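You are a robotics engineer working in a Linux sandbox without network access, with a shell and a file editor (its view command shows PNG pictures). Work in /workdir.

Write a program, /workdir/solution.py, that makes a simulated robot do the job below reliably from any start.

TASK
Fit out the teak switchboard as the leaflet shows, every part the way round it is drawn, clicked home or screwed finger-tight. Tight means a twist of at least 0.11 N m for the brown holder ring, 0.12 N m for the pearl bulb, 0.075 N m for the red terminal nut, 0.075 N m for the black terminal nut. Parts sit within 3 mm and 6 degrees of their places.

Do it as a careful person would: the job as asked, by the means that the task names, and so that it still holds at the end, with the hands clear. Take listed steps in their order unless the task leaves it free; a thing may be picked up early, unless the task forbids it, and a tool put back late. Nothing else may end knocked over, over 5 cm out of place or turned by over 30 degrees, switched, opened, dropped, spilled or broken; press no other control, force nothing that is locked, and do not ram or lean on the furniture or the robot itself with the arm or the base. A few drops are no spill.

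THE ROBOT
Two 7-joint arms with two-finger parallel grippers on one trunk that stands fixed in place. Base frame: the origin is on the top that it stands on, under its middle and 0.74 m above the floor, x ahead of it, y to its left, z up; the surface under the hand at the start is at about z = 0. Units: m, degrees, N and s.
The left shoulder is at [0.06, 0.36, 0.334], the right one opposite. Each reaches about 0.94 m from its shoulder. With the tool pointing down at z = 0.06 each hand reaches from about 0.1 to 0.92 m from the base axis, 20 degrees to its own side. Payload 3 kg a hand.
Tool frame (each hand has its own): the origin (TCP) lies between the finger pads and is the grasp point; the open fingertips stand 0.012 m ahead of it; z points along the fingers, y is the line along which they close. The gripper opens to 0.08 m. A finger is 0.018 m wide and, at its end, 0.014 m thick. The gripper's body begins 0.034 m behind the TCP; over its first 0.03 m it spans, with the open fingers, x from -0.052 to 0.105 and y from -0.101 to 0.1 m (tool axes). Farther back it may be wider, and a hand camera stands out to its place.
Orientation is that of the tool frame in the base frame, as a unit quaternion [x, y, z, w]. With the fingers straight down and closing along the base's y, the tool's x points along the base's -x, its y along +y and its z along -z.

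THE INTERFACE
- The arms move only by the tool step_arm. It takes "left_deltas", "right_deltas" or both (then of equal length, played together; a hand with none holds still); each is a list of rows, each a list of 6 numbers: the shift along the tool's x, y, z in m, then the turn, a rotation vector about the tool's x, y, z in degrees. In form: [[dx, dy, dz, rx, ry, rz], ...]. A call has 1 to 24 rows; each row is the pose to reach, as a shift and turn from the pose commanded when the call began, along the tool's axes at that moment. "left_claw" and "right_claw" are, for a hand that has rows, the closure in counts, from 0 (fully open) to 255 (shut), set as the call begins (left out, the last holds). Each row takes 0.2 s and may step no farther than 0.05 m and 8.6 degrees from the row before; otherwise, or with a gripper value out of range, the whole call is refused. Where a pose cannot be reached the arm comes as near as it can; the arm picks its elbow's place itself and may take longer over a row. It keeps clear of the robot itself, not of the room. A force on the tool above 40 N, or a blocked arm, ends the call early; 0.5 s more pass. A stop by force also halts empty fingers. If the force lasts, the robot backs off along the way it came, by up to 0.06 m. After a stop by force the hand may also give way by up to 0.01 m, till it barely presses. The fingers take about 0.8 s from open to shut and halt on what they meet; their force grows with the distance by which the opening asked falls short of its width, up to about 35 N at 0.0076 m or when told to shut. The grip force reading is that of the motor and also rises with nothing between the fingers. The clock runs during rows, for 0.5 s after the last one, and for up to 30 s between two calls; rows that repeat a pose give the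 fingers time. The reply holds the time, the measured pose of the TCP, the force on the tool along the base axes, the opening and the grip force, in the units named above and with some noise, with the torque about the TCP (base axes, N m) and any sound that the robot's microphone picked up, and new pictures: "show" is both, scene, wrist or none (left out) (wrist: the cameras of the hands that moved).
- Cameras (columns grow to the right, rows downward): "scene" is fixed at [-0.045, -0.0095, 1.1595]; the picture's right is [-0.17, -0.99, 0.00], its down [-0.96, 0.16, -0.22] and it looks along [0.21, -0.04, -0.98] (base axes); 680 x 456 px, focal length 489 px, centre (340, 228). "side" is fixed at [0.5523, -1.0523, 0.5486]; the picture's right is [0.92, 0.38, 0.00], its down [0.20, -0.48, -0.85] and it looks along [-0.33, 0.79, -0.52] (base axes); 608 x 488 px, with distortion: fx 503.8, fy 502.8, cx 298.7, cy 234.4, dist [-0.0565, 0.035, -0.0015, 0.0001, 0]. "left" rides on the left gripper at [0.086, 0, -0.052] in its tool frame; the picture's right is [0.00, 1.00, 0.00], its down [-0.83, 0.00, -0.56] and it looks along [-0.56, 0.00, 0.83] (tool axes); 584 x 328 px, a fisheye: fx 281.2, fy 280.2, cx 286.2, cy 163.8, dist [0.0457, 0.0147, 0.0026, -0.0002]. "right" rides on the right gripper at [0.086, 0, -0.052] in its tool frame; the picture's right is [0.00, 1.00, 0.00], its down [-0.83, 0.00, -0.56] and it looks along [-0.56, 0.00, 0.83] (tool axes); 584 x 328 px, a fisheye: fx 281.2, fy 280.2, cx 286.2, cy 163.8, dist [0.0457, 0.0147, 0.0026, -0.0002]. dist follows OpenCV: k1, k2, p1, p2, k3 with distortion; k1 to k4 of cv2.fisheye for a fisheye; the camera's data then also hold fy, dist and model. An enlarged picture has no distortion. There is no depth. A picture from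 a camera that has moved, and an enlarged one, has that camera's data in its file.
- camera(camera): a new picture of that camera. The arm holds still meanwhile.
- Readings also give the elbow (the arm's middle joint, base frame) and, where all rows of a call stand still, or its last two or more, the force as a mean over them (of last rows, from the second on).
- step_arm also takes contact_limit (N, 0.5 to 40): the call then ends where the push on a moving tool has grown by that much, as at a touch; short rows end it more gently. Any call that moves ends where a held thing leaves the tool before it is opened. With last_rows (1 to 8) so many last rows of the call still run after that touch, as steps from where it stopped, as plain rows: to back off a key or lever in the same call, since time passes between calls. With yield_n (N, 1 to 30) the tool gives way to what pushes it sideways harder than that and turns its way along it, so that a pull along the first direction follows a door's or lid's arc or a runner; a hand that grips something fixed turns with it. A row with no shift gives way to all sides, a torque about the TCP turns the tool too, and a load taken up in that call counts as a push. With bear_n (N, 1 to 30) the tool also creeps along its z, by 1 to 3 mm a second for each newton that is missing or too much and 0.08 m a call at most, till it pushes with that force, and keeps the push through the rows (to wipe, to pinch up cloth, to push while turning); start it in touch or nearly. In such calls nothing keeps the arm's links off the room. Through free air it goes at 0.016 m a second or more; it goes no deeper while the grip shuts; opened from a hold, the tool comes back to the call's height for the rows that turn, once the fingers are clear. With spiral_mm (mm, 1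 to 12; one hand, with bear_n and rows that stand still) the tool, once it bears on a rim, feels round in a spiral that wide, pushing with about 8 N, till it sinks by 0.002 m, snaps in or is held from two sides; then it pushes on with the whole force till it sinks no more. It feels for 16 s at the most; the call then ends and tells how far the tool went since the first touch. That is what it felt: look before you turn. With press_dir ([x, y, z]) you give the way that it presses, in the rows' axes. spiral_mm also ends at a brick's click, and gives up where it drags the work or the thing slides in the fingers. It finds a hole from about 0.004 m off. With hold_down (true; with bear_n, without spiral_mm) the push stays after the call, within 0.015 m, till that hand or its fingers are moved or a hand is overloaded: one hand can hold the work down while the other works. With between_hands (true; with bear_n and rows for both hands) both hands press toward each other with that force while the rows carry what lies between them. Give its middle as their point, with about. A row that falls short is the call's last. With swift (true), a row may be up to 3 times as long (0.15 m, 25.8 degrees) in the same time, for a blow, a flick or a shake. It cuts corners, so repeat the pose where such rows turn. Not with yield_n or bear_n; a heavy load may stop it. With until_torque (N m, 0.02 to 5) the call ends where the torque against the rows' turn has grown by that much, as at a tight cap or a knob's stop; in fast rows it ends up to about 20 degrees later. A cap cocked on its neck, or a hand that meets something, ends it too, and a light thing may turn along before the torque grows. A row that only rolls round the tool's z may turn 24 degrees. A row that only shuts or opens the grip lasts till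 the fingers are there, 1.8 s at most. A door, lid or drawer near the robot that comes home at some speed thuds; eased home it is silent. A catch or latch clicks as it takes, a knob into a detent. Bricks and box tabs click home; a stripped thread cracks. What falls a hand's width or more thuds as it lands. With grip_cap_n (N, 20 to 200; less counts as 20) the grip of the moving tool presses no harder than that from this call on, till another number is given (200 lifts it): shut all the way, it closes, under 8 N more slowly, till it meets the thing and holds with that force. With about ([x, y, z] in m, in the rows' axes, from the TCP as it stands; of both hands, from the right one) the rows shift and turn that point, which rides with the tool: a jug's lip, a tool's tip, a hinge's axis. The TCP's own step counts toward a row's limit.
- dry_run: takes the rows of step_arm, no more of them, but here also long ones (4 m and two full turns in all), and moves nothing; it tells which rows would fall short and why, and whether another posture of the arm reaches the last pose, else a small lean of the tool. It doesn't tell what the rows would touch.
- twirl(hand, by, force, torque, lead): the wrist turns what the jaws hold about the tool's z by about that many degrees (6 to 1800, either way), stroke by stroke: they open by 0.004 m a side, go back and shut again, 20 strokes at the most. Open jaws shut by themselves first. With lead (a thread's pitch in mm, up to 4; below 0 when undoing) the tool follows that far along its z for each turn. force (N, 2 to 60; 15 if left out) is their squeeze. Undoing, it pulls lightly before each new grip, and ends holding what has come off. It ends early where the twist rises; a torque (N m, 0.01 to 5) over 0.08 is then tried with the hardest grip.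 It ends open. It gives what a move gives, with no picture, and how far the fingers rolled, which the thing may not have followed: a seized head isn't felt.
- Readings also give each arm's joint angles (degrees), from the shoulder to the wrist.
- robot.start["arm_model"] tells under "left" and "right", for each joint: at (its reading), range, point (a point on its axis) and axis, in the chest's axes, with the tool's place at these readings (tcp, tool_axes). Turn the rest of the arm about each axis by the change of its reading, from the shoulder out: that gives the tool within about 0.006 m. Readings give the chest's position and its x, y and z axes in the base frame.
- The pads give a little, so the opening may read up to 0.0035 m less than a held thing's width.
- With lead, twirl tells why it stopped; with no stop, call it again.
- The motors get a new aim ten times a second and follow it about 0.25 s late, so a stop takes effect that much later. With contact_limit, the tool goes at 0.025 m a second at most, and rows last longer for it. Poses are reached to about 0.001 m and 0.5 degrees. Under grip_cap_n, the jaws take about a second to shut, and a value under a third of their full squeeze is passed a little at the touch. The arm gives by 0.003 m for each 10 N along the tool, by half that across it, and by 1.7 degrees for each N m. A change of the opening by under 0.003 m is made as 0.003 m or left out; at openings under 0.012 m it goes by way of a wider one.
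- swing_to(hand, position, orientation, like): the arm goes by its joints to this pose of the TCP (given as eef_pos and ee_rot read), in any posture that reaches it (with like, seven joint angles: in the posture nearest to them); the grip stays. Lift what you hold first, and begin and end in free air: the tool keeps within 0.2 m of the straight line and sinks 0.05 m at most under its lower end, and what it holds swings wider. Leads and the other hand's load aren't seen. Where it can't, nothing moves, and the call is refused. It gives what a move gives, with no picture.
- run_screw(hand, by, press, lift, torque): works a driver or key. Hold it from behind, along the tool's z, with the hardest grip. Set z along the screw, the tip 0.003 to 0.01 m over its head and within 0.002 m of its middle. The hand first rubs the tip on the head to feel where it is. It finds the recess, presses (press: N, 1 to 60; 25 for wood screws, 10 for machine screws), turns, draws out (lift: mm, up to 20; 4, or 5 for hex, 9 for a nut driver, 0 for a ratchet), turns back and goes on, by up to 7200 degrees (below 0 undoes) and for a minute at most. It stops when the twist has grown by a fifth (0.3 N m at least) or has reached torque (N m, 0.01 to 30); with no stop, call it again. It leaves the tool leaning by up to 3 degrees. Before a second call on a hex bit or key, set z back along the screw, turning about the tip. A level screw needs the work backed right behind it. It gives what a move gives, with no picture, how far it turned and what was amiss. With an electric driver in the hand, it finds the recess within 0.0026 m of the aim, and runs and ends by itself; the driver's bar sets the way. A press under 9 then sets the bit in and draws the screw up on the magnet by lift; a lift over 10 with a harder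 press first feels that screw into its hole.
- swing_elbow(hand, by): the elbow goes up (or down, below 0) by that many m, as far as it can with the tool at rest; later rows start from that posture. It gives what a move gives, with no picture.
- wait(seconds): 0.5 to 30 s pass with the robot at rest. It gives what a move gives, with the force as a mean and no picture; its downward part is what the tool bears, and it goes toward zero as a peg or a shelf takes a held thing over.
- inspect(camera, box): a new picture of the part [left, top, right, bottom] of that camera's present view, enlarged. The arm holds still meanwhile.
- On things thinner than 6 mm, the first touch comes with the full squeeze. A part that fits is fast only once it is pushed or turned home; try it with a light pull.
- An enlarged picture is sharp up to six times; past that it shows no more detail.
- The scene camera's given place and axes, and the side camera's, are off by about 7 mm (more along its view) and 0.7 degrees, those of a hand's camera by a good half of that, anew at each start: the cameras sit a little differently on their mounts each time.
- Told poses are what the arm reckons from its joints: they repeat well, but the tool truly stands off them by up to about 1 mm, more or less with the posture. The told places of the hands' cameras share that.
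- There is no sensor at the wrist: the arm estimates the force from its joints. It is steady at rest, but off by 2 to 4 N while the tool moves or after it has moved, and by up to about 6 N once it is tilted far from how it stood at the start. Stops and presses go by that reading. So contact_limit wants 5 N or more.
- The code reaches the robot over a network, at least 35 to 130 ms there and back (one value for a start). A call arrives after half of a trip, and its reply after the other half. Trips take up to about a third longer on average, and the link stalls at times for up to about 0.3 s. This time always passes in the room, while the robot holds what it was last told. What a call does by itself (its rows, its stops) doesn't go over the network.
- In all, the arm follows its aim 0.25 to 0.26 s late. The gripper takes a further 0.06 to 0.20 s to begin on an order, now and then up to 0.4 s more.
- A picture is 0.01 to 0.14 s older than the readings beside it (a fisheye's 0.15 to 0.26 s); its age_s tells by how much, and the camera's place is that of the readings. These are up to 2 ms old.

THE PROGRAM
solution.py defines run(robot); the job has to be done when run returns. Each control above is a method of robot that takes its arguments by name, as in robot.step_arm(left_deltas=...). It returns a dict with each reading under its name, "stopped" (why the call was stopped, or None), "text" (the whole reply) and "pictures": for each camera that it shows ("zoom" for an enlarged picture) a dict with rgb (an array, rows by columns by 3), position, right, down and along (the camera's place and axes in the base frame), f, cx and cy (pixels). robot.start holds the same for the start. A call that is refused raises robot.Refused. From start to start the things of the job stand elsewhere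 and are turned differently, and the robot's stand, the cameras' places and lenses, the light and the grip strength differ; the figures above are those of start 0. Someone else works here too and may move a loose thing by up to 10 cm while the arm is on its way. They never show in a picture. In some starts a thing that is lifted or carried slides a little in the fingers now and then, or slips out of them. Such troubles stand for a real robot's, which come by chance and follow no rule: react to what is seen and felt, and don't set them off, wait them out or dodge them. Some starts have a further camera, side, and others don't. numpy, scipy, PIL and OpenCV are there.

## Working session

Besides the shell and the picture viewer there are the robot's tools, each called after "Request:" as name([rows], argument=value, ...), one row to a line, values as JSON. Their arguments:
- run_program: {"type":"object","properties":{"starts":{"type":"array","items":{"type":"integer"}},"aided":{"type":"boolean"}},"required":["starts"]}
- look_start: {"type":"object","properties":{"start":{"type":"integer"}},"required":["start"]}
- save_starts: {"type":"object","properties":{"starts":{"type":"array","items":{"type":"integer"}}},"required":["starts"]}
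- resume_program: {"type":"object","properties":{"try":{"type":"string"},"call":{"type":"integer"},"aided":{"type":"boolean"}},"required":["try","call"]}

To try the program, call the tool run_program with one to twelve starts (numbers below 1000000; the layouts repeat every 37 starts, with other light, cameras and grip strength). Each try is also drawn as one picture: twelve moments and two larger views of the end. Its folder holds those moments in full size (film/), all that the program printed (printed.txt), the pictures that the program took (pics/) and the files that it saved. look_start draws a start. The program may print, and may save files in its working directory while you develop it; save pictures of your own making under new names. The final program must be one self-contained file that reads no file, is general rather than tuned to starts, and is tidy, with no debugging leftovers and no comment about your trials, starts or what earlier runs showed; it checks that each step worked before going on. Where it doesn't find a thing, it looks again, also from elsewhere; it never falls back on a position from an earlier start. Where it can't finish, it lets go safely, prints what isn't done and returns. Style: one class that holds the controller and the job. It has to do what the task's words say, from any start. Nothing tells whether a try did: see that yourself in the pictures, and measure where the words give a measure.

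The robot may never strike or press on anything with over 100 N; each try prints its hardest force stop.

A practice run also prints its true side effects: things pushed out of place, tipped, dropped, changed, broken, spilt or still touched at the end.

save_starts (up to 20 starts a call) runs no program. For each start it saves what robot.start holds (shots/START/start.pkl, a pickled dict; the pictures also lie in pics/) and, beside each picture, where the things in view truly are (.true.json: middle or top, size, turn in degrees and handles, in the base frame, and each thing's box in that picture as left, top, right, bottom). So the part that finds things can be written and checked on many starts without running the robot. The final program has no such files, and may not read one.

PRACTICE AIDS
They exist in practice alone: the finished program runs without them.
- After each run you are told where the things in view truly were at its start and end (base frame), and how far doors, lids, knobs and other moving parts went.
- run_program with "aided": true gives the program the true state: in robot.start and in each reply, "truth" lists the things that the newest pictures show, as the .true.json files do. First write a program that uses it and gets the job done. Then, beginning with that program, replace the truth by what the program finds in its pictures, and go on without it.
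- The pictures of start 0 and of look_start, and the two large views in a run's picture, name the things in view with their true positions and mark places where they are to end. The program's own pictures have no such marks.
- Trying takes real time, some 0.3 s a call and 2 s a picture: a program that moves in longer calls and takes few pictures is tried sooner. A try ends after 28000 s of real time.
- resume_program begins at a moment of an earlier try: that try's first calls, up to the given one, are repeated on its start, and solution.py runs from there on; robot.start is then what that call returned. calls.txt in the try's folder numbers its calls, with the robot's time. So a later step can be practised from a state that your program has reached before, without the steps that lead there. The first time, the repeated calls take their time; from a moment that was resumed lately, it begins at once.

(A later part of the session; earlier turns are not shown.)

Request:
run_program(starts=[43,80,117,154,3,32,23,13,10,22,0,1], aided=true)

```text
start 43: the program ran to its end; ended at 370 s after 42 calls; force stops 0; side effects: none; picture: runs/011_start43/film.png
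truly, at the start (base frame, m): red switch module middle [0.541, 0.316, 0.018], turned 61.0 degrees; white switch module middle [0.506, 0.498, 0.018], turned 87.0 degrees; green switch module middle [0.269, 0.106, 0.018], turned 53.0 degrees; speed regulator middle [0.236, -0.349, 0.022], turned -56.0 degrees; black regulator knob middle [0.172, 0.0, 0.008], turned -99.0 degrees; three-pin outlet module middle [0.413, -0.328, 0.017], turned 17.0 degrees; yellow plug-in tester middle [0.384, -0.397, 0.02], turned 86.0 degrees; orange pilot light middle [0.222, 0.227, 0.019], turned -15.0 degrees; blue pilot light middle [0.393, 0.488, 0.019], turned 26.0 degrees; porcelain fuse carrier middle [0.51, 0.239, 0.018], turned 120.0 degrees; porcelain fuse carrier middle [0.206, 0.29, 0.018], turned -5.0 degrees; brown holder ring middle [0.284, 0.49, 0.008], turned 175.0 degrees; pearl bulb middle [0.298, 0.248, 0.037], turned 150.0 degrees; red terminal nut middle [0.522, -0.275, 0.008], turned -60.0 degrees; black terminal nut middle [0.329, -0.328, 0.008], turned 152.0 degrees; grey test capacitor middle [0.229, -0.203, 0.025], turned -49.0 degrees
truly, at the end (base frame, m): red switch module middle [0.541, 0.316, 0.018], turned 61.0 degrees; white switch module middle [0.506, 0.498, 0.018], turned 87.0 degrees; green switch module middle [0.269, 0.106, 0.018], turned 53.0 degrees; speed regulator middle [0.236, -0.349, 0.022], turned -56.0 degrees; black regulator knob middle [0.172, 0.0, 0.008], turned -99.0 degrees; three-pin outlet module middle [0.413, -0.328, 0.017], turned 17.0 degrees; yellow plug-in tester middle [0.384, -0.397, 0.02], turned 86.0 degrees; orange pilot light middle [0.222, 0.227, 0.019], turned -15.0 degrees; blue pilot light middle [0.393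, 0.488, 0.019], turned 26.0 degrees; porcelain fuse carrier middle [0.51, 0.239, 0.018], turned 120.0 degrees; porcelain fuse carrier middle [0.206, 0.29, 0.018], turned -5.0 degrees; brown holder ring middle [0.284, 0.49, 0.008], turned 175.0 degrees; pearl bulb middle [0.298, 0.248, 0.037], turned 150.0 degrees; red terminal nut middle [0.436, 0.018, 0.056], turned 28.0 degrees; black terminal nut middle [0.398, 0.018, 0.056], turned -115.0 degrees; grey test capacitor middle [0.229, -0.203, 0.025], turned -49.0 degrees

start 80: the program ran to its end; ended at 29 s after 15 calls; force stops 1, the hardest at 40 N; side effects: none; picture: runs/011_start80/film.png
truly, at the start (base frame, m): red switch module middle [0.541, 0.315, 0.018], turned 61.0 degrees; white switch module middle [0.506, 0.498, 0.018], turned 86.0 degrees; green switch module middle [0.269, 0.106, 0.018], turned 53.0 degrees; speed regulator middle [0.236, -0.349, 0.022], turned -56.0 degrees; black regulator knob middle [0.172, 0.0, 0.008], turned -99.0 degrees; three-pin outlet module middle [0.413, -0.329, 0.017], turned 17.0 degrees; yellow plug-in tester middle [0.384, -0.397, 0.02], turned 86.0 degrees; orange pilot light middle [0.223, 0.227, 0.019], turned -15.0 degrees; blue pilot light middle [0.393, 0.488, 0.019], turned 26.0 degrees; porcelain fuse carrier middle [0.51, 0.239, 0.018], turned 120.0 degrees; porcelain fuse carrier middle [0.206, 0.29, 0.018], turned -5.0 degrees; brown holder ring middle [0.284, 0.49, 0.008], turned 175.0 degrees; pearl bulb middle [0.298, 0.248, 0.037], turned 150.0 degrees; red terminal nut middle [0.522, -0.275, 0.008], turned -60.0 degrees; black terminal nut middle [0.328, -0.328, 0.008], turned 152.0 degrees; grey test capacitor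 middle [0.229, -0.203, 0.025], turned -49.0 degrees
truly, at the end (base frame, m): red switch module middle [0.541, 0.315, 0.018], turned 61.0 degrees; white switch module middle [0.506, 0.498, 0.018], turned 86.0 degrees; green switch module middle [0.269, 0.106, 0.018], turned 53.0 degrees; speed regulator middle [0.236, -0.349, 0.022], turned -56.0 degrees; black regulator knob middle [0.172, 0.0, 0.008], turned -99.0 degrees; three-pin outlet module middle [0.413, -0.329, 0.017], turned 17.0 degrees; yellow plug-in tester middle [0.384, -0.397, 0.02], turned 86.0 degrees; orange pilot light middle [0.223, 0.227, 0.019], turned -15.0 degrees; blue pilot light middle [0.393, 0.488, 0.019], turned 26.0 degrees; porcelain fuse carrier middle [0.51, 0.239, 0.018], turned 120.0 degrees; porcelain fuse carrier middle [0.206, 0.29, 0.018], turned -5.0 degrees; brown holder ring middle [0.341, 0.435, 0.008], turned 180.0 degrees; pearl bulb middle [0.298, 0.248, 0.037], turned 150.0 degrees; red terminal nut middle [0.522, -0.275, 0.008], turned -60.0 degrees; black terminal nut middle [0.328, -0.328, 0.008], turned 152.0 degrees; grey test capacitor middle [0.229, -0.203, 0.025], turned -49.0 degrees

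start 117: the program ran to its end; ended at 263 s after 43 calls; force stops 0; side effects: none; picture: runs/011_start117/film.png
truly, at the start (base frame, m): red switch module middle [0.541, 0.316, 0.018], turned 61.0 degrees; white switch module middle [0.506, 0.498, 0.018], turned 87.0 degrees; green switch module middle [0.269, 0.106, 0.018], turned 53.0 degrees; speed regulator middle [0.236, -0.349, 0.022], turned -56.0 degrees; black regulator knob middle [0.172, 0.0, 0.008], turned -99.0 degrees; three-pin outlet module middle [0.413, -0.328, 0.017], turned 17.0 degrees; yellow plug-in tester middle [0.384, -0.397, 0.02], turned 86.0 degrees; orange pilot light middle [0.222, 0.227, 0.019], turned -15.0 degrees; blue pilot light middle [0.393, 0.488, 0.019], turned 26.0 degrees; porcelain fuse carrier middle [0.51, 0.239, 0.018], turned 120.0 degrees; porcelain fuse carrier middle [0.206, 0.29, 0.018], turned -5.0 degrees; brown holder ring middle [0.284, 0.49, 0.008], turned 175.0 degrees; pearl bulb middle [0.298, 0.248, 0.037], turned 150.0 degrees; red terminal nut middle [0.522, -0.275, 0.008], turned -60.0 degrees; black terminal nut middle [0.329, -0.328, 0.008], turned 152.0 degrees; grey test capacitor middle [0.229, -0.203, 0.025], turned -49.0 degrees
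truly, at the end (base frame, m): red switch module middle [0.541, 0.316, 0.018], turned 61.0 degrees; white switch module middle [0.506, 0.498, 0.018], turned 87.0 degrees; green switch module middle [0.269, 0.106, 0.018], turned 53.0 degrees; speed regulator middle [0.236, -0.349, 0.022], turned -56.0 degrees; black regulator knob middle [0.172, 0.0, 0.008], turned -99.0 degrees; three-pin outlet module middle [0.413, -0.328, 0.017], turned 17.0 degrees; yellow plug-in tester middle [0.384, -0.397, 0.02], turned 86.0 degrees; orange pilot light middle [0.222, 0.227, 0.019], turned -15.0 degrees; blue pilot light middle [0.393, 0.488, 0.019], turned 26.0 degrees; porcelain fuse carrier middle [0.51, 0.239, 0.018], turned 120.0 degrees; porcelain fuse carrier middle [0.206, 0.29, 0.018], turned -5.0 degrees; brown holder ring middle [0.284, 0.49, 0.008], turned 175.0 degrees; pearl bulb middle [0.416, 0.082, 0.088], turned 121.0 degrees; red terminal nut middle [0.522, -0.275, 0.008], turned -60.0 degrees; black terminal nut middle [0.329, -0.328, 0.008], turned 152.0 degrees; grey test capacitor middle [0.229, -0.203, 0.025], turned -49.0 degrees

start 154: the program ran to its end; ended at 355 s after 36 calls; force stops 0; side effects: none; picture: runs/011_start154/film.png
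truly, at the start (base frame, m): red switch module middle [0.541, 0.316, 0.018], turned 61.0 degrees; white switch module middle [0.506, 0.498, 0.018], turned 87.0 degrees; green switch module middle [0.269, 0.106, 0.018], turned 53.0 degrees; speed regulator middle [0.236, -0.349, 0.022], turned -56.0 degrees; black regulator knob middle [0.172, 0.0, 0.008], turned -99.0 degrees; three-pin outlet module middle [0.413, -0.328, 0.017], turned 17.0 degrees; yellow plug-in tester middle [0.384, -0.397, 0.02], turned 86.0 degrees; orange pilot light middle [0.222, 0.227, 0.019], turned -15.0 degrees; blue pilot light middle [0.393, 0.488, 0.019], turned 26.0 degrees; porcelain fuse carrier middle [0.51, 0.239, 0.018], turned 120.0 degrees; porcelain fuse carrier middle [0.206, 0.29, 0.018], turned -5.0 degrees; brown holder ring middle [0.284, 0.49, 0.008], turned 175.0 degrees; pearl bulb middle [0.298, 0.248, 0.037], turned 150.0 degrees; red terminal nut middle [0.522, -0.275, 0.008], turned -60.0 degrees; black terminal nut middle [0.329, -0.328, 0.008], turned 152.0 degrees; grey test capacitor middle [0.229, -0.203, 0.025], turned -49.0 degrees
truly, at the end (base frame, m): red switch module middle [0.541, 0.316, 0.018], turned 61.0 degrees; white switch module middle [0.506, 0.498, 0.018], turned 87.0 degrees; green switch module middle [0.269, 0.106, 0.018], turned 53.0 degrees; speed regulator middle [0.236, -0.349, 0.022], turned -56.0 degrees; black regulator knob middle [0.172, 0.0, 0.008], turned -99.0 degrees; three-pin outlet module middle [0.413, -0.328, 0.017], turned 17.0 degrees; yellow plug-in tester middle [0.384, -0.397, 0.02], turned 86.0 degrees; orange pilot light middle [0.222, 0.227, 0.019], turned -15.0 degrees; blue pilot light middle [0.393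, 0.488, 0.019], turned 26.0 degrees; porcelain fuse carrier middle [0.51, 0.239, 0.018], turned 120.0 degrees; porcelain fuse carrier middle [0.206, 0.29, 0.018], turned -5.0 degrees; brown holder ring middle [0.284, 0.49, 0.008], turned 175.0 degrees; pearl bulb middle [0.298, 0.248, 0.037], turned 150.0 degrees; red terminal nut middle [0.436, 0.018, 0.056], turned 28.0 degrees; black terminal nut middle [0.329, -0.328, 0.008], turned 152.0 degrees; grey test capacitor middle [0.229, -0.203, 0.025], turned -49.0 degrees

start 3: the program ran to its end; ended at 102 s after 77 calls; force stops 0; side effects: none; picture: runs/011_start3/film.png
truly, at the start (base frame, m): red switch module middle [0.632, 0.512, 0.018], turned -119.0 degrees; white switch module middle [0.28, 0.193, 0.018], turned -158.0 degrees; green switch module middle [0.223, 0.04, 0.018], turned 179.0 degrees; speed regulator middle [0.17, -0.221, 0.022], turned 85.0 degrees; black regulator knob middle [0.452, -0.142, 0.008], turned 72.0 degrees; three-pin outlet module middle [0.284, -0.046, 0.017], turned 161.0 degrees; yellow plug-in tester middle [0.313, -0.161, 0.022], turned 55.0 degrees; orange pilot light middle [0.533, 0.557, 0.019], turned 7.0 degrees; blue pilot light middle [0.255, 0.35, 0.019], turned 160.0 degrees; porcelain fuse carrier middle [0.573, 0.45, 0.018], turned 174.0 degrees; porcelain fuse carrier middle [0.158, 0.15, 0.018], turned 67.0 degrees; brown holder ring middle [0.168, 0.565, 0.008], turned -68.0 degrees; pearl bulb middle [0.282, 0.486, 0.037], turned 168.0 degrees; red terminal nut middle [0.229, 0.129, 0.008], turned -65.0 degrees; black terminal nut middle [0.394, -0.056, 0.008], turned 90.0 degrees; grey test capacitor middle [0.27, 0.035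, 0.025], turned -59.0 degrees
truly, at the end (base frame, m): red switch module middle [0.632, 0.512, 0.018], turned -119.0 degrees; white switch module middle [0.28, 0.193, 0.018], turned -158.0 degrees; green switch module middle [0.223, 0.04, 0.018], turned 179.0 degrees; speed regulator middle [0.17, -0.221, 0.022], turned 85.0 degrees; black regulator knob middle [0.452, -0.142, 0.008], turned 72.0 degrees; three-pin outlet module middle [0.284, -0.046, 0.017], turned 161.0 degrees; yellow plug-in tester middle [0.313, -0.161, 0.022], turned 55.0 degrees; orange pilot light middle [0.533, 0.557, 0.019], turned 7.0 degrees; blue pilot light middle [0.255, 0.35, 0.019], turned 160.0 degrees; porcelain fuse carrier middle [0.573, 0.45, 0.018], turned 174.0 degrees; porcelain fuse carrier middle [0.158, 0.15, 0.018], turned 67.0 degrees; brown holder ring middle [0.168, 0.565, 0.008], turned -68.0 degrees; pearl bulb middle [0.282, 0.486, 0.037], turned 168.0 degrees; red terminal nut middle [0.229, 0.129, 0.008], turned -65.0 degrees; black terminal nut middle [0.394, -0.056, 0.008], turned 90.0 degrees; grey test capacitor middle [0.27, 0.035, 0.025], turned -59.0 degrees

start 32: the program ran to its end; ended at 97 s after 77 calls; force stops 0; side effects: none; picture: runs/011_start32/film.png
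truly, at the start (base frame, m): red switch module middle [0.066, 0.184, 0.018], turned 17.0 degrees; white switch module middle [0.336, 0.179, 0.018], turned -58.0 degrees; green switch module middle [0.584, 0.216, 0.018], turned -164.0 degrees; speed regulator middle [0.544, -0.3, 0.022], turned -177.0 degrees; black regulator knob middle [0.27, -0.493, 0.008], turned -103.0 degrees; three-pin outlet module middle [0.259, -0.198, 0.017], turned -15.0 degrees; yellow plug-in tester middle [0.44, -0.272, 0.019], turned -168.0 degrees; orange pilot light middle [0.266, 0.156, 0.019], turned -127.0 degrees; blue pilot light middle [0.293, 0.355, 0.019], turned 160.0 degrees; porcelain fuse carrier middle [0.493, -0.079, 0.018], turned 5.0 degrees; porcelain fuse carrier middle [0.431, 0.122, 0.018], turned 63.0 degrees; brown holder ring middle [0.414, 0.399, 0.008], turned 86.0 degrees; pearl bulb middle [0.497, 0.027, 0.037], turned 165.0 degrees; red terminal nut middle [0.405, -0.33, 0.008], turned -16.0 degrees; black terminal nut middle [0.482, -0.578, 0.008], turned -51.0 degrees; grey test capacitor middle [0.283, -0.044, 0.025], turned 46.0 degrees
truly, at the end (base frame, m): red switch module middle [0.066, 0.184, 0.018], turned 17.0 degrees; white switch module middle [0.336, 0.179, 0.018], turned -58.0 degrees; green switch module middle [0.584, 0.216, 0.018], turned -164.0 degrees; speed regulator middle [0.544, -0.3, 0.022], turned -177.0 degrees; black regulator knob middle [0.27, -0.493, 0.008], turned -103.0 degrees; three-pin outlet module middle [0.259, -0.198, 0.017], turned -15.0 degrees; yellow plug-in tester middle [0.44, -0.272, 0.019], turned -168.0 degrees; orange pilot light middle [0.266, 0.156, 0.019], turned -127.0 degrees; blue pilot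 light middle [0.293, 0.355, 0.019], turned 160.0 degrees; porcelain fuse carrier middle [0.493, -0.079, 0.018], turned 5.0 degrees; porcelain fuse carrier middle [0.431, 0.122, 0.018], turned 63.0 degrees; brown holder ring middle [0.414, 0.399, 0.008], turned 86.0 degrees; pearl bulb middle [0.497, 0.027, 0.037], turned 165.0 degrees; red terminal nut middle [0.405, -0.33, 0.008], turned -16.0 degrees; black terminal nut middle [0.482, -0.578, 0.008], turned -51.0 degrees; grey test capacitor middle [0.283, -0.044, 0.025], turned 46.0 degrees

start 23: the program ran to its end; ended at 91 s after 72 calls; force stops 0; side effects: none; picture: runs/011_start23/film.png
truly, at the start (base frame, m): red switch module middle [0.175, 0.278, 0.018], turned -22.0 degrees; white switch module middle [0.455, 0.201, 0.018], turned -20.0 degrees; green switch module middle [0.408, -0.09, 0.018], turned 62.0 degrees; speed regulator middle [0.504, -0.397, 0.022], turned -27.0 degrees; black regulator knob middle [0.227, -0.314, 0.008], turned 5.0 degrees; three-pin outlet module middle [0.346, -0.569, 0.017], turned -161.0 degrees; yellow plug-in tester middle [0.409, -0.305, 0.02], turned 152.0 degrees; orange pilot light middle [0.132, 0.206, 0.019], turned 53.0 degrees; blue pilot light middle [0.195, 0.15, 0.019], turned 90.0 degrees; porcelain fuse carrier middle [0.145, 0.069, 0.018], turned 91.0 degrees; porcelain fuse carrier middle [0.084, -0.14, 0.018], turned 155.0 degrees; brown holder ring middle [0.296, 0.203, 0.008], turned -52.0 degrees; pearl bulb middle [0.381, 0.022, 0.037], turned -127.0 degrees; red terminal nut middle [0.406, -0.505, 0.008], turned -153.0 degrees; black terminal nut middle [0.387, -0.261, 0.008], turned -175.0 degrees; grey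 test capacitor middle [0.236, -0.494, 0.025], turned -176.0 degrees
truly, at the end (base frame, m): red switch module middle [0.175, 0.278, 0.018], turned -22.0 degrees; white switch module middle [0.455, 0.201, 0.018], turned -20.0 degrees; green switch module middle [0.408, -0.09, 0.018], turned 62.0 degrees; speed regulator middle [0.504, -0.397, 0.022], turned -27.0 degrees; black regulator knob middle [0.227, -0.314, 0.008], turned 5.0 degrees; three-pin outlet module middle [0.346, -0.569, 0.017], turned -161.0 degrees; yellow plug-in tester middle [0.409, -0.305, 0.02], turned 152.0 degrees; orange pilot light middle [0.132, 0.206, 0.019], turned 53.0 degrees; blue pilot light middle [0.195, 0.15, 0.019], turned 90.0 degrees; porcelain fuse carrier middle [0.145, 0.069, 0.018], turned 91.0 degrees; porcelain fuse carrier middle [0.084, -0.14, 0.018], turned 155.0 degrees; brown holder ring middle [0.296, 0.203, 0.008], turned -52.0 degrees; pearl bulb middle [0.381, 0.022, 0.037], turned -127.0 degrees; red terminal nut middle [0.406, -0.505, 0.008], turned -153.0 degrees; black terminal nut middle [0.387, -0.261, 0.008], turned -175.0 degrees; grey test capacitor middle [0.236, -0.494, 0.025], turned -176.0 degrees

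start 13: the program ran to its end; ended at 105 s after 78 calls; force stops 0; side effects: none; picture: runs/011_start13/film.png
truly, at the start (base frame, m): red switch module middle [0.112, 0.036, 0.018], turned 116.0 degrees; white switch module middle [0.024, 0.186, 0.018], turned 139.0 degrees; green switch module middle [0.578, -0.016, 0.018], turned -135.0 degrees; speed regulator middle [0.373, -0.557, 0.022], turned -106.0 degrees; black regulator knob middle [0.419, -0.358, 0.008], turned -149.0 degrees; three-pin outlet module middle [0.286, -0.563, 0.017], turned 86.0 degrees; yellow plug-in tester middle [0.262, -0.483, 0.02], turned 16.0 degrees; orange pilot light middle [0.237, -0.108, 0.019], turned 33.0 degrees; blue pilot light middle [0.249, 0.012, 0.019], turned 136.0 degrees; porcelain fuse carrier middle [0.104, -0.054, 0.018], turned -37.0 degrees; porcelain fuse carrier middle [0.44, -0.052, 0.018], turned 59.0 degrees; brown holder ring middle [0.484, 0.244, 0.008], turned 18.0 degrees; pearl bulb middle [0.285, 0.23, 0.037], turned -68.0 degrees; red terminal nut middle [0.455, -0.544, 0.008], turned 160.0 degrees; black terminal nut middle [0.222, -0.251, 0.008], turned 0.0 degrees; grey test capacitor middle [0.334, -0.42, 0.025], turned 82.0 degrees
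truly, at the end (base frame, m): red switch module middle [0.112, 0.036, 0.018], turned 116.0 degrees; white switch module middle [0.024, 0.186, 0.018], turned 139.0 degrees; green switch module middle [0.578, -0.016, 0.018], turned -135.0 degrees; speed regulator middle [0.373, -0.557, 0.022], turned -106.0 degrees; black regulator knob middle [0.419, -0.358, 0.008], turned -149.0 degrees; three-pin outlet module middle [0.286, -0.563, 0.017], turned 86.0 degrees; yellow plug-in tester middle [0.262, -0.483, 0.02], turned 16.0 degrees; orange pilot light middle [0.237, -0.108, 0.019], turned 33.0 degrees; blue pilot light middle [0.334, 0.039, 0.019], turned 141.0 degrees; porcelain fuse carrier middle [0.104, -0.054, 0.018], turned -37.0 degrees; porcelain fuse carrier middle [0.44, -0.052, 0.018], turned 59.0 degrees; brown holder ring middle [0.484, 0.244, 0.008], turned 18.0 degrees; pearl bulb middle [0.285, 0.23, 0.037], turned -68.0 degrees; red terminal nut middle [0.455, -0.544, 0.008], turned 160.0 degrees; black terminal nut middle [0.222, -0.251, 0.008], turned 0.0 degrees; grey test capacitor middle [0.334, -0.42, 0.025], turned 82.0 degrees

start 10: the program ran to its end; ended at 110 s after 79 calls; force stops 0; side effects: none; picture: runs/011_start10/film.png
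truly, at the start (base frame, m): red switch module middle [0.492, 0.167, 0.018], turned -112.0 degrees; white switch module middle [0.216, -0.085, 0.018], turned 46.0 degrees; green switch module middle [0.318, 0.117, 0.018], turned 2.0 degrees; speed regulator middle [0.134, -0.178, 0.022], turned 151.0 degrees; black regulator knob middle [0.376, -0.407, 0.008], turned 14.0 degrees; three-pin outlet module middle [0.223, -0.552, 0.017], turned -164.0 degrees; yellow plug-in tester middle [0.501, -0.428, 0.02], turned 125.0 degrees; orange pilot light middle [0.24, 0.217, 0.019], turned 53.0 degrees; blue pilot light middle [0.307, 0.052, 0.019], turned 162.0 degrees; porcelain fuse carrier middle [0.384, 0.116, 0.018], turned -45.0 degrees; porcelain fuse carrier middle [0.332, 0.221, 0.018], turned 15.0 degrees; brown holder ring middle [0.093, 0.012, 0.008], turned -20.0 degrees; pearl bulb middle [0.086, 0.154, 0.037], turned 61.0 degrees; red terminal nut middle [0.386, -0.31, 0.008], turned -141.0 degrees; black terminal nut middle [0.267, -0.379, 0.008], turned 76.0 degrees; grey test capacitor middle [0.443, 0.018, 0.025], turned -161.0 degrees
truly, at the end (base frame, m): red switch module middle [0.492, 0.167, 0.018], turned -112.0 degrees; white switch module middle [0.216, -0.085, 0.018], turned 46.0 degrees; green switch module middle [0.318, 0.117, 0.018], turned 2.0 degrees; speed regulator middle [0.134, -0.178, 0.022], turned 151.0 degrees; black regulator knob middle [0.376, -0.407, 0.008], turned 14.0 degrees; three-pin outlet module middle [0.223, -0.552, 0.017], turned -164.0 degrees; yellow plug-in tester middle [0.501, -0.428, 0.02], turned 125.0 degrees; orange pilot light middle [0.24, 0.217, 0.019], turned 53.0 degrees; blue pilot light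 middle [0.307, 0.052, 0.019], turned 162.0 degrees; porcelain fuse carrier middle [0.384, 0.116, 0.018], turned -45.0 degrees; porcelain fuse carrier middle [0.332, 0.221, 0.018], turned 15.0 degrees; brown holder ring middle [0.093, 0.012, 0.008], turned -20.0 degrees; pearl bulb middle [0.086, 0.154, 0.037], turned 61.0 degrees; red terminal nut middle [0.386, -0.31, 0.008], turned -141.0 degrees; black terminal nut middle [0.267, -0.379, 0.008], turned 76.0 degrees; grey test capacitor middle [0.443, 0.018, 0.025], turned -161.0 degrees

start 22: the program ran to its end; ended at 56 s after 48 calls; force stops 0; side effects: none; picture: runs/011_start22/film.png
truly, at the start (base frame, m): red switch module middle [0.27, 0.401, 0.018], turned -47.0 degrees; white switch module middle [0.255, 0.557, 0.018], turned -50.0 degrees; green switch module middle [0.212, 0.262, 0.018], turned 153.0 degrees; speed regulator middle [0.31, -0.06, 0.022], turned 140.0 degrees; black regulator knob middle [0.528, 0.056, 0.008], turned 47.0 degrees; three-pin outlet module middle [0.44, -0.053, 0.017], turned -63.0 degrees; yellow plug-in tester middle [0.275, -0.193, 0.02], turned 108.0 degrees; orange pilot light middle [0.511, 0.312, 0.019], turned -61.0 degrees; blue pilot light middle [0.529, 0.141, 0.019], turned -100.0 degrees; porcelain fuse carrier middle [0.543, 0.463, 0.018], turned -148.0 degrees; porcelain fuse carrier middle [0.18, 0.436, 0.018], turned -62.0 degrees; brown holder ring middle [0.448, 0.415, 0.008], turned -169.0 degrees; pearl bulb middle [0.346, 0.636, 0.037], turned -99.0 degrees; red terminal nut middle [0.515, -0.193, 0.008], turned 164.0 degrees; black terminal nut middle [0.339, -0.003, 0.008], turned 26.0 degrees; grey test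 capacitor middle [0.144, 0.039, 0.025], turned 72.0 degrees
truly, at the end (base frame, m): red switch module middle [0.27, 0.401, 0.018], turned -47.0 degrees; white switch module middle [0.255, 0.557, 0.018], turned -50.0 degrees; green switch module middle [0.212, 0.262, 0.018], turned 153.0 degrees; speed regulator middle [0.31, -0.06, 0.022], turned 140.0 degrees; black regulator knob middle [0.528, 0.056, 0.008], turned 47.0 degrees; three-pin outlet module middle [0.44, -0.053, 0.017], turned -63.0 degrees; yellow plug-in tester middle [0.275, -0.193, 0.02], turned 108.0 degrees; orange pilot light middle [0.511, 0.312, 0.019], turned -61.0 degrees; blue pilot light middle [0.529, 0.141, 0.019], turned -100.0 degrees; porcelain fuse carrier middle [0.543, 0.463, 0.018], turned -148.0 degrees; porcelain fuse carrier middle [0.18, 0.436, 0.018], turned -62.0 degrees; brown holder ring middle [0.448, 0.415, 0.008], turned -169.0 degrees; pearl bulb middle [0.346, 0.636, 0.037], turned -99.0 degrees; red terminal nut middle [0.515, -0.193, 0.008], turned 164.0 degrees; black terminal nut middle [0.339, -0.003, 0.008], turned 26.0 degrees; grey test capacitor middle [0.144, 0.039, 0.025], turned 72.0 degrees

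start 0: the program ran to its end; ended at 97 s after 74 calls; force stops 0; side effects: none; picture: runs/011_start0/film.png
truly, at the start (base frame, m): red switch module middle [0.484, 0.311, 0.018], turned 61.0 degrees; white switch module middle [0.49, 0.035, 0.018], turned 162.0 degrees; green switch module middle [0.28, 0.043, 0.018], turned 74.0 degrees; speed regulator middle [0.27, -0.565, 0.022], turned -166.0 degrees; black regulator knob middle [0.484, -0.259, 0.008], turned 27.0 degrees; three-pin outlet module middle [0.473, -0.608, 0.017], turned 19.0 degrees; yellow plug-in tester middle [0.407, -0.383, 0.02], turned -43.0 degrees; orange pilot light middle [0.247, -0.167, 0.019], turned -25.0 degrees; blue pilot light middle [0.372, 0.1, 0.019], turned -165.0 degrees; porcelain fuse carrier middle [0.122, 0.16, 0.018], turned 139.0 degrees; porcelain fuse carrier middle [0.183, 0.086, 0.018], turned -136.0 degrees; brown holder ring middle [0.582, 0.221, 0.008], turned -48.0 degrees; pearl bulb middle [0.301, 0.168, 0.037], turned -102.0 degrees; red terminal nut middle [0.551, -0.344, 0.008], turned 100.0 degrees; black terminal nut middle [0.509, -0.312, 0.008], turned 112.0 degrees; grey test capacitor middle [0.181, -0.226, 0.025], turned -116.0 degrees
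truly, at the end (base frame, m): red switch module middle [0.484, 0.311, 0.018], turned 61.0 degrees; white switch module middle [0.49, 0.035, 0.018], turned 162.0 degrees; green switch module middle [0.28, 0.043, 0.018], turned 74.0 degrees; speed regulator middle [0.27, -0.565, 0.022], turned -166.0 degrees; black regulator knob middle [0.484, -0.259, 0.008], turned 27.0 degrees; three-pin outlet module middle [0.473, -0.608, 0.017], turned 19.0 degrees; yellow plug-in tester middle [0.407, -0.383, 0.02], turned -43.0 degrees; orange pilot light middle [0.247, -0.167, 0.019], turned -25.0 degrees; blue pilot light middle [0.372, 0.1, 0.019], turned -165.0 degrees; porcelain fuse carrier middle [0.122, 0.16, 0.018], turned 139.0 degrees; porcelain fuse carrier middle [0.183, 0.086, 0.018], turned -136.0 degrees; brown holder ring middle [0.582, 0.221, 0.008], turned -48.0 degrees; pearl bulb middle [0.301, 0.168, 0.037], turned -102.0 degrees; red terminal nut middle [0.551, -0.344, 0.008], turned 100.0 degrees; black terminal nut middle [0.509, -0.312, 0.008], turned 112.0 degrees; grey test capacitor middle [0.181, -0.226, 0.025], turned -116.0 degrees

start 1: the program ran to its end; ended at 90 s after 70 calls; force stops 0; side effects: none; picture: runs/011_start1/film.png
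truly, at the start (base frame, m): red switch module middle [0.41, 0.273, 0.018], turned 151.0 degrees; white switch module middle [0.222, 0.174, 0.018], turned -152.0 degrees; green switch module middle [0.267, 0.267, 0.018], turned 13.0 degrees; speed regulator middle [0.378, -0.462, 0.022], turned 11.0 degrees; black regulator knob middle [0.473, -0.252, 0.008], turned 135.0 degrees; three-pin outlet module middle [0.188, -0.264, 0.017], turned 17.0 degrees; yellow plug-in tester middle [0.44, -0.195, 0.02], turned 11.0 degrees; orange pilot light middle [0.249, 0.439, 0.019], turned -76.0 degrees; blue pilot light middle [0.191, 0.313, 0.019], turned 24.0 degrees; porcelain fuse carrier middle [0.486, -0.073, 0.018], turned 35.0 degrees; porcelain fuse carrier middle [0.269, 0.029, 0.018], turned 136.0 degrees; brown holder ring middle [0.55, 0.422, 0.008], turned 170.0 degrees; pearl bulb middle [0.586, 0.307, 0.037], turned -59.0 degrees; red terminal nut middle [0.414, -0.392, 0.008], turned 149.0 degrees; black terminal nut middle [0.604, -0.236, 0.008], turned -55.0 degrees; grey test capacitor middle [0.515, 0.151, 0.025], turned -94.0 degrees
truly, at the end (base frame, m): red switch module middle [0.41, 0.273, 0.018], turned 151.0 degrees; white switch module middle [0.222, 0.174, 0.018], turned -152.0 degrees; green switch module middle [0.267, 0.267, 0.018], turned 13.0 degrees; speed regulator middle [0.378, -0.462, 0.022], turned 11.0 degrees; black regulator knob middle [0.473, -0.252, 0.008], turned 135.0 degrees; three-pin outlet module middle [0.188, -0.264, 0.017], turned 17.0 degrees; yellow plug-in tester middle [0.44, -0.195, 0.02], turned 11.0 degrees; orange pilot light middle [0.249, 0.439, 0.019], turned -76.0 degrees; blue pilot light middle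 [0.191, 0.313, 0.019], turned 24.0 degrees; porcelain fuse carrier middle [0.486, -0.073, 0.018], turned 35.0 degrees; porcelain fuse carrier middle [0.269, 0.029, 0.018], turned 136.0 degrees; brown holder ring middle [0.55, 0.422, 0.008], turned 170.0 degrees; pearl bulb middle [0.586, 0.307, 0.037], turned -59.0 degrees; red terminal nut middle [0.414, -0.392, 0.008], turned 149.0 degrees; black terminal nut middle [0.604, -0.236, 0.008], turned -55.0 degrees; grey test capacitor middle [0.515, 0.151, 0.025], turned -94.0 degrees
```

```bash
cd /workdir; for s in 43 80 117 154; do echo "== $s"; grep -vE "^(left|right|twirl|step_arm) " runs/011_start$s/log.txt | sed -E 's/(left|right)_//g; s/the force on the tool changed.*got/CL/; s/head pan[^|]*//; s/joint angles[^|]*//; s/wrist_//g; s/the twist at the wrist //; s/torque: \[[^]]*\]//; s/.name.*centre//; s/.size.*yaw//; s/.foot.*//' | tr '\n' ' ' | sed 's/TQ/\nTQ/g; s/| //g' | cut -c1-700; echo; done; for s in 3 32 23 13 10 22 0 1; do tail -1 runs/011_start$s/log.txt; grep -E "skip|Hitch|Error|step_arm" runs/011_start$s/log.txt; done; tail -2 runs/011_start3/log.txt | cut -c1-600; stat -c '%w %y' runs/011_start*/log.txt | cut -c12-19,47-55
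```

```text
== 43
grip 0.0146 time_s: 21.3 eef_pos: [0.4362, 0.0189, 0.0676] force: [-0.5, -1.3, 2.2]  grip_width: 0.0143 right joints allow a turn about the tool's z of: [200.0, -200.0] stopped in row 4 (right hand): CL [{': [0.436, 0.018, 0.061], ': 25.0, 'tilt': 0,  
TQ 0.12 time_s: 82.9 eef_pos: [0.4361, 0.0177, 0.066] force: [0.3, -0.5, 0.9]  grip_width: 0.0246 fingers rolled: 1080.0 strokes: 7 [([0.436, 0.018, 0.058], 21.0, 0)] 
TQ 0.12 time_s: 160.6 eef_pos: [0.4362, 0.0182, 0.0638] force: [-0.7, 0.3, 1.4]  grip_width: 0.0246 fingers rolled: 1046.0 strokes: 8 stopped: rose to the torque asked for [([0.436, 0.018, 0.056], 28.0, 0)] 
TQ 0.12 time_s: 172.2 eef_pos: [0.4362, 0.0182, 0.0636] force: [-0.7, -0.2, 1.4]  grip_width: 0.0246 fingers rolled: 1.0 strokes: 2 stopped: rose to the torque asked for [([0.436, 0.018, 0.056], 28.0, 0)] grip 0.0146 time_s: 196.6 eef_pos: [0.398, 0.0184, 0.0678] force: [-0.3, -1.9, 4.4]  grip_width: 0.0143 right joints allow a turn about the tool's z of: [80.0, -150.0] stopped in row 4 (right hand): CL [{': [0.398, 0.018, 0.061], ': -115.0, 'tilt': 0,  
TQ 0.12 time_s: 257.4 eef_pos: [0.3976, 0.0179, 0.0667] force: [-0.8, -0.5, 0.7]  grip_width: 0.0246 fingers rolled: 960.0 strokes: 6 [([0.398, 0.018, 0.058], 8.0, 0)] 
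TQ 0.12 time_s: 318.2 eef_pos: [0.3984, 0.018, 0.0645] force: [-0.7, -0.2, 1.0]  grip_width: 0.0246 fingers rolled: 920.0 strokes: 6 [([0.398, 0.018, 0.056], 167.0, 0)] 
TQ 0.12 time_s: 356.0 eef_pos: [0.3982, 0.018, 0.0633] force: [0.7, 0.0, 0.3]  grip_width: 0.0246 fingers rolled: 285.0 strokes: 4 stopped: rose to the torque asked for [([0.398, 0.018, 0.056], -113.0, 0)] 
TQ 0.12 time_s: 367.9 eef_pos: [0.398, 0.0182, 0.063] force: [0.1, -0.1, 0.9]  grip_width: 0.0246 fingers rolled: 2.0 strokes: 2 stopped: rose to the torque asked for [([0.398, 0.018, 0.056], -115.0, 0)] real 489.32599329948425 

== 80
grip 0.0 time_s: 20.3 eef_pos: [0.3914, 0.3604, 0.0149] force: [-0.8, 0.5, 1.1]  grip_width: 0.0046 left joints allow a turn about the tool's z of: [250.0, -160.0] stops so far: 1, the hardest at 40 N stopped in row 10 (left hand): the force on the tool passed its limit at 40 N (the readings are from after the stop); the commanded pose is now the measured one [{': [0.341, 0.435, 0.008], ': 180.0, 'tilt': 0,  Traceback (most recent call last):   File "solution.py", line 593, in run     try: (thread if n in(43,80,117,154) else survey)(c,n)          ~~~~~~~~~~~~~~~~~~~~~~~~~~~~~~~~~~~~~~~~~~~^^^^^   File "solution.py", line 572, in thread     pick(shift(*xy)@G)     ~~~~^^^^^^^^^^^^^^   File "so

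== 117
grip 0.0426 time_s: 19.2 eef_pos: [0.4705, 0.4, 0.0745] force: [-0.4, 0.9, 0.0]  grip_width: 0.0426 left joints allow a turn about the tool's z of: [240.0, -130.0] stopped in row 6 (left hand): CL [{': [0.474, 0.401, 0.037], ': 171.0, 'tilt': 0,  grip 0.0422 time_s: 38.0 eef_pos: [0.4163, 0.0824, 0.1235] force: [-0.8, -2.1, 0.3]  grip_width: 0.0422 left joints allow a turn about the tool's z of: [160.0, -170.0] stopped in row 5 (left hand): CL [{': [0.416, 0.083, 0.106], ': 82.0, 'tilt': 0,  
TQ 0.08 time_s: 113.8 eef_pos: [0.4161, 0.0824, 0.1132] force: [0.0, 0.7, -0.5]  grip_width: 0.0646 fingers rolled: 992.0 strokes: 8 stopped: rose to the torque asked for [([0.416, 0.082, 0.088], 135.0, 0)] 
TQ 0.12 time_s: 128.4 eef_pos: [0.4165, 0.0825, 0.1129] force: [-0.6, -0.5, -0.6]  grip_width: 0.0646 fingers rolled: 13.0 strokes: 2 stopped: rose to the torque asked for [([0.416, 0.082, 0.088], 121.0, 0)] 
TQ 0.16 time_s: 142.1 eef_pos: [0.4168, 0.0826, 0.1128] force: [-1.5, -1.5, 0.1]  grip_width: 0.065 fingers rolled: 1.0 strokes: 2 stopped: rose to the torque asked for [([0.416, 0.082, 0.088], 125.0, 0)] 
TQ 0.2 time_s: 156.6 eef_pos: [0.4171, 0.0825, 0.1127] force: [0.1, -1.3, 0.3]  grip_width: 0.0653 fingers rolled: 2.0 strokes: 2 stopped: rose to the torque asked for [([0.416, 0.082, 0.088], 123.0, 0)] 
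TQ 0.26 time_s: 170.6 eef_pos: [0.4166, 0.0824, 0.1126] force: [-0.8, -0.5, -0.8]  grip_width: 0.0666 fingers rolled: 2.0 strokes: 2 stopped: rose to the torque asked for [([0.416, 0.082, 0.088], 122.0, 0)] 
TQ 0.33 time_s: 184.9 eef_pos: [0.4171, 0.0822, 0.1125] force: [0.1, -1.2, 1.0]  grip_width: 0.0656 fingers rolled: 2.0 strokes: 2 stopped: rose to the torque asked for [([0.416, 0.082, 0.088], 124.0, 0)] 
TQ 0.42 time_s: 199.0 eef_pos: [0.4172, 0.0818, 0.1127] force: [-0.9, -1.4, 0.0]  grip_width: 0.0646 fingers rolled: 8.0 strokes: 2 stopped: rose to the torque asked for [([0.416, 0.082, 0.088], 123.0, 0)] 
TQ 0.55 time_s: 235.0 eef_pos: [0.4161, 0.0825, 0.1133] force: [0.0, -1.7, -1.8]  grip_width: 0.0666 fingers rolled: 81.0 strokes: 4 stopped: rose to the torque asked for [([0.416, 0.082, 0.088], 121.0, 0)] 
TQ 0.7 time_s: 261.2 eef_pos: [0.4163, 0.0821, 0.1135] force: [-1.1, -0.5, 0.1]  grip_width: 0.0643 fingers rolled: 90.0 strokes: 2 [([0.416, 0.082, 0.088], 121.0, 0)] real 328.8636817932129 

== 154
grip 0.0146 time_s: 21.4 eef_pos: [0.4355, 0.0189, 0.0682] force: [-0.4, 0.0, 0.3]  grip_width: 0.0143 right joints allow a turn about the tool's z of: [200.0, -200.0] stopped in row 4 (right hand): CL [{': [0.436, 0.018, 0.061], ': 25.0, 'tilt': 0,  
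TQ 0.06 time_s: 83.0 eef_pos: [0.4358, 0.0184, 0.0664] force: [0.1, 0.8, -1.1]  grip_width: 0.0245 fingers rolled: 479.0 strokes: 10 [([0.436, 0.018, 0.059], -97.0, 0)] 
TQ 0.06 time_s: 156.0 eef_pos: [0.4352, 0.0187, 0.0652] force: [-0.1, 1.1, -0.2]  grip_width: 0.0245 fingers rolled: 659.0 strokes: 10 [([0.436, 0.018, 0.058], -36.0, 0)] 
TQ 0.06 time_s: 221.9 eef_pos: [0.4356, 0.0186, 0.0628] force: [-1.8, 0.7, 0.2]  grip_width: 0.0241 fingers rolled: 610.0 strokes: 9 [([0.436, 0.018, 0.057], 78.0, 0)] 
TQ 0.08 time_s: 229.7 eef_pos: [0.4357, 0.0187, 0.0626] force: [0.7, 1.3, -1.2]  grip_width: 0.0251 fingers rolled: 90.0 strokes: 2 [([0.436, 0.018, 0.056], -9.0, 0)] 
TQ 0.11 time_s: 250.0 eef_pos: [0.4354, 0.019, 0.0624] force: [0.4, 0.4, -0.2]  grip_width: 0.0249 fingers rolled: 90.0 strokes: 2 [([0.436, 0.018, 0.056], -100.0, 0)] 
TQ 0.15 time_s: 264.0 eef_pos: [0.4359, 0.0185, 0.0623] force: [-1.3, 0.7, -0.8]  grip_width: 0.0241 fingers rolled: 90.0 strokes: 2 [([0.436, 0.018, 0.056], 168.0, 0)] 
TQ 0.2 time_s: 284.6 eef_pos: [0.4355, 0.0187, 0.0614] force: [-0.2, 0.2, -0.4]  grip_width: 0.0245 fingers rolled: 90.0 strokes: 2 [([0.436, 0.018, 0.056], 76.0, 0)] 
TQ 0.26 time_s: 297.8 eef_pos: [0.4358, 0.0184, 0.0613] force: [1.2, 0.7, -0.9]  grip_width: 0.0245 fingers rolled: 90.0 strokes: 2 [([0.436, 0.018, 0.056], 28.0, 0)] 
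TQ 0.33 time_s: 311.6 eef_pos: [0.4356, 0.0178, 0.0613] force: [-0.1, 0.4, -0.9]  grip_width: 0.0255 fingers rolled: 90.0 strokes: 2 [([0.436, 0.018, 0.056], 28.0, 0)] 
TQ 0.42 time_s: 332.6 eef_pos: [0.4359, 0.0183, 0.0605] force: [-0.3, 1.3, -0.9]  grip_width: 0.0255 fingers rolled: 90.0 strokes: 2 [([0.436, 0.018, 0.056], 28.0, 0)] 
TQ 0.55 time_s: 353.2 eef_pos: [0.4359, 0.0183, 0.0606] force: [0.9, 0.4, -0.3]  grip_width: 0.0256 fingers rolled: 90.0 strokes: 2 [([0.436, 0.018, 0.056], 28.0, 0)] real 503.83267855644226 

real 215.6455159187317
real 213.6919891834259
real 187.04494166374207
real 205.1380705833435
real 230.16792249679565
real 140.10654306411743
step_arm None chest axes: [[1.0, 0.0, 0.0], [0.0, 1.0, 0.0], [0.0, 0.0, 1.0]]
step_arm None chest axes: [[1.0, 0.0, 0.0], [0.0, 1.0, 0.0], [0.0, 0.0, 1.0]]
    if not close(self.tool(hand),piece[-1],.012,3): raise Hitch('short')
<run_path>.Hitch: short
real 205.79081892967224
step_arm None chest axes: [[1.0, 0.0, 0.0], [0.0, 1.0, 0.0], [0.0, 0.0, 1.0]]
step_arm None chest axes: [[1.0, 0.0, 0.0], [0.0, 1.0, 0.0], [0.0, 0.0, 1.0]]
    if not close(self.tool(hand),piece[-1],.012,3): raise Hitch('short')
<run_path>.Hitch: short
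real 202.80206751823425
{'stopped': None, 'text': 'every row is in reach', 'every row is in reach': '', 'truth': [{'name': 'red switch module', 'centre': [0.632, 0.512, 0.018], 'size': [0.025, 0.045, 0.035], 'yaw': -119.0, 'tilt': 0, 'foot_top_z': [0.0, 0.035]}, {'name': 'white switch module', 'centre': [0.28, 0.193, 0.018], 'size': [0.025, 0.045, 0.035], 'yaw': -158.0, 'tilt': 0, 'foot_top_z': [0.0, 0.035]}, {'name': 'green switch module', 'centre': [0.223, 0.04, 0.018], 'size': [0.025, 0.045, 0.035], 'yaw': 179.0, 'tilt': 0, 'foot_top_z': [0.0, 0.035]}, {'name': 'speed regulator', 'centre': [0.17, -0.221, 0.022], '
real 215.6455159187317
17:57:52 18:01:18
17:57:13 18:00:36
17:57:12 18:01:02
17:57:51 18:03:20
17:58:33 18:01:58
17:57:07 18:05:31
17:57:46 18:00:06
17:58:34 18:01:41
17:57:46 18:01:21
17:57:13 18:00:46
17:58:28 18:06:37
17:58:30 17:59:11
```

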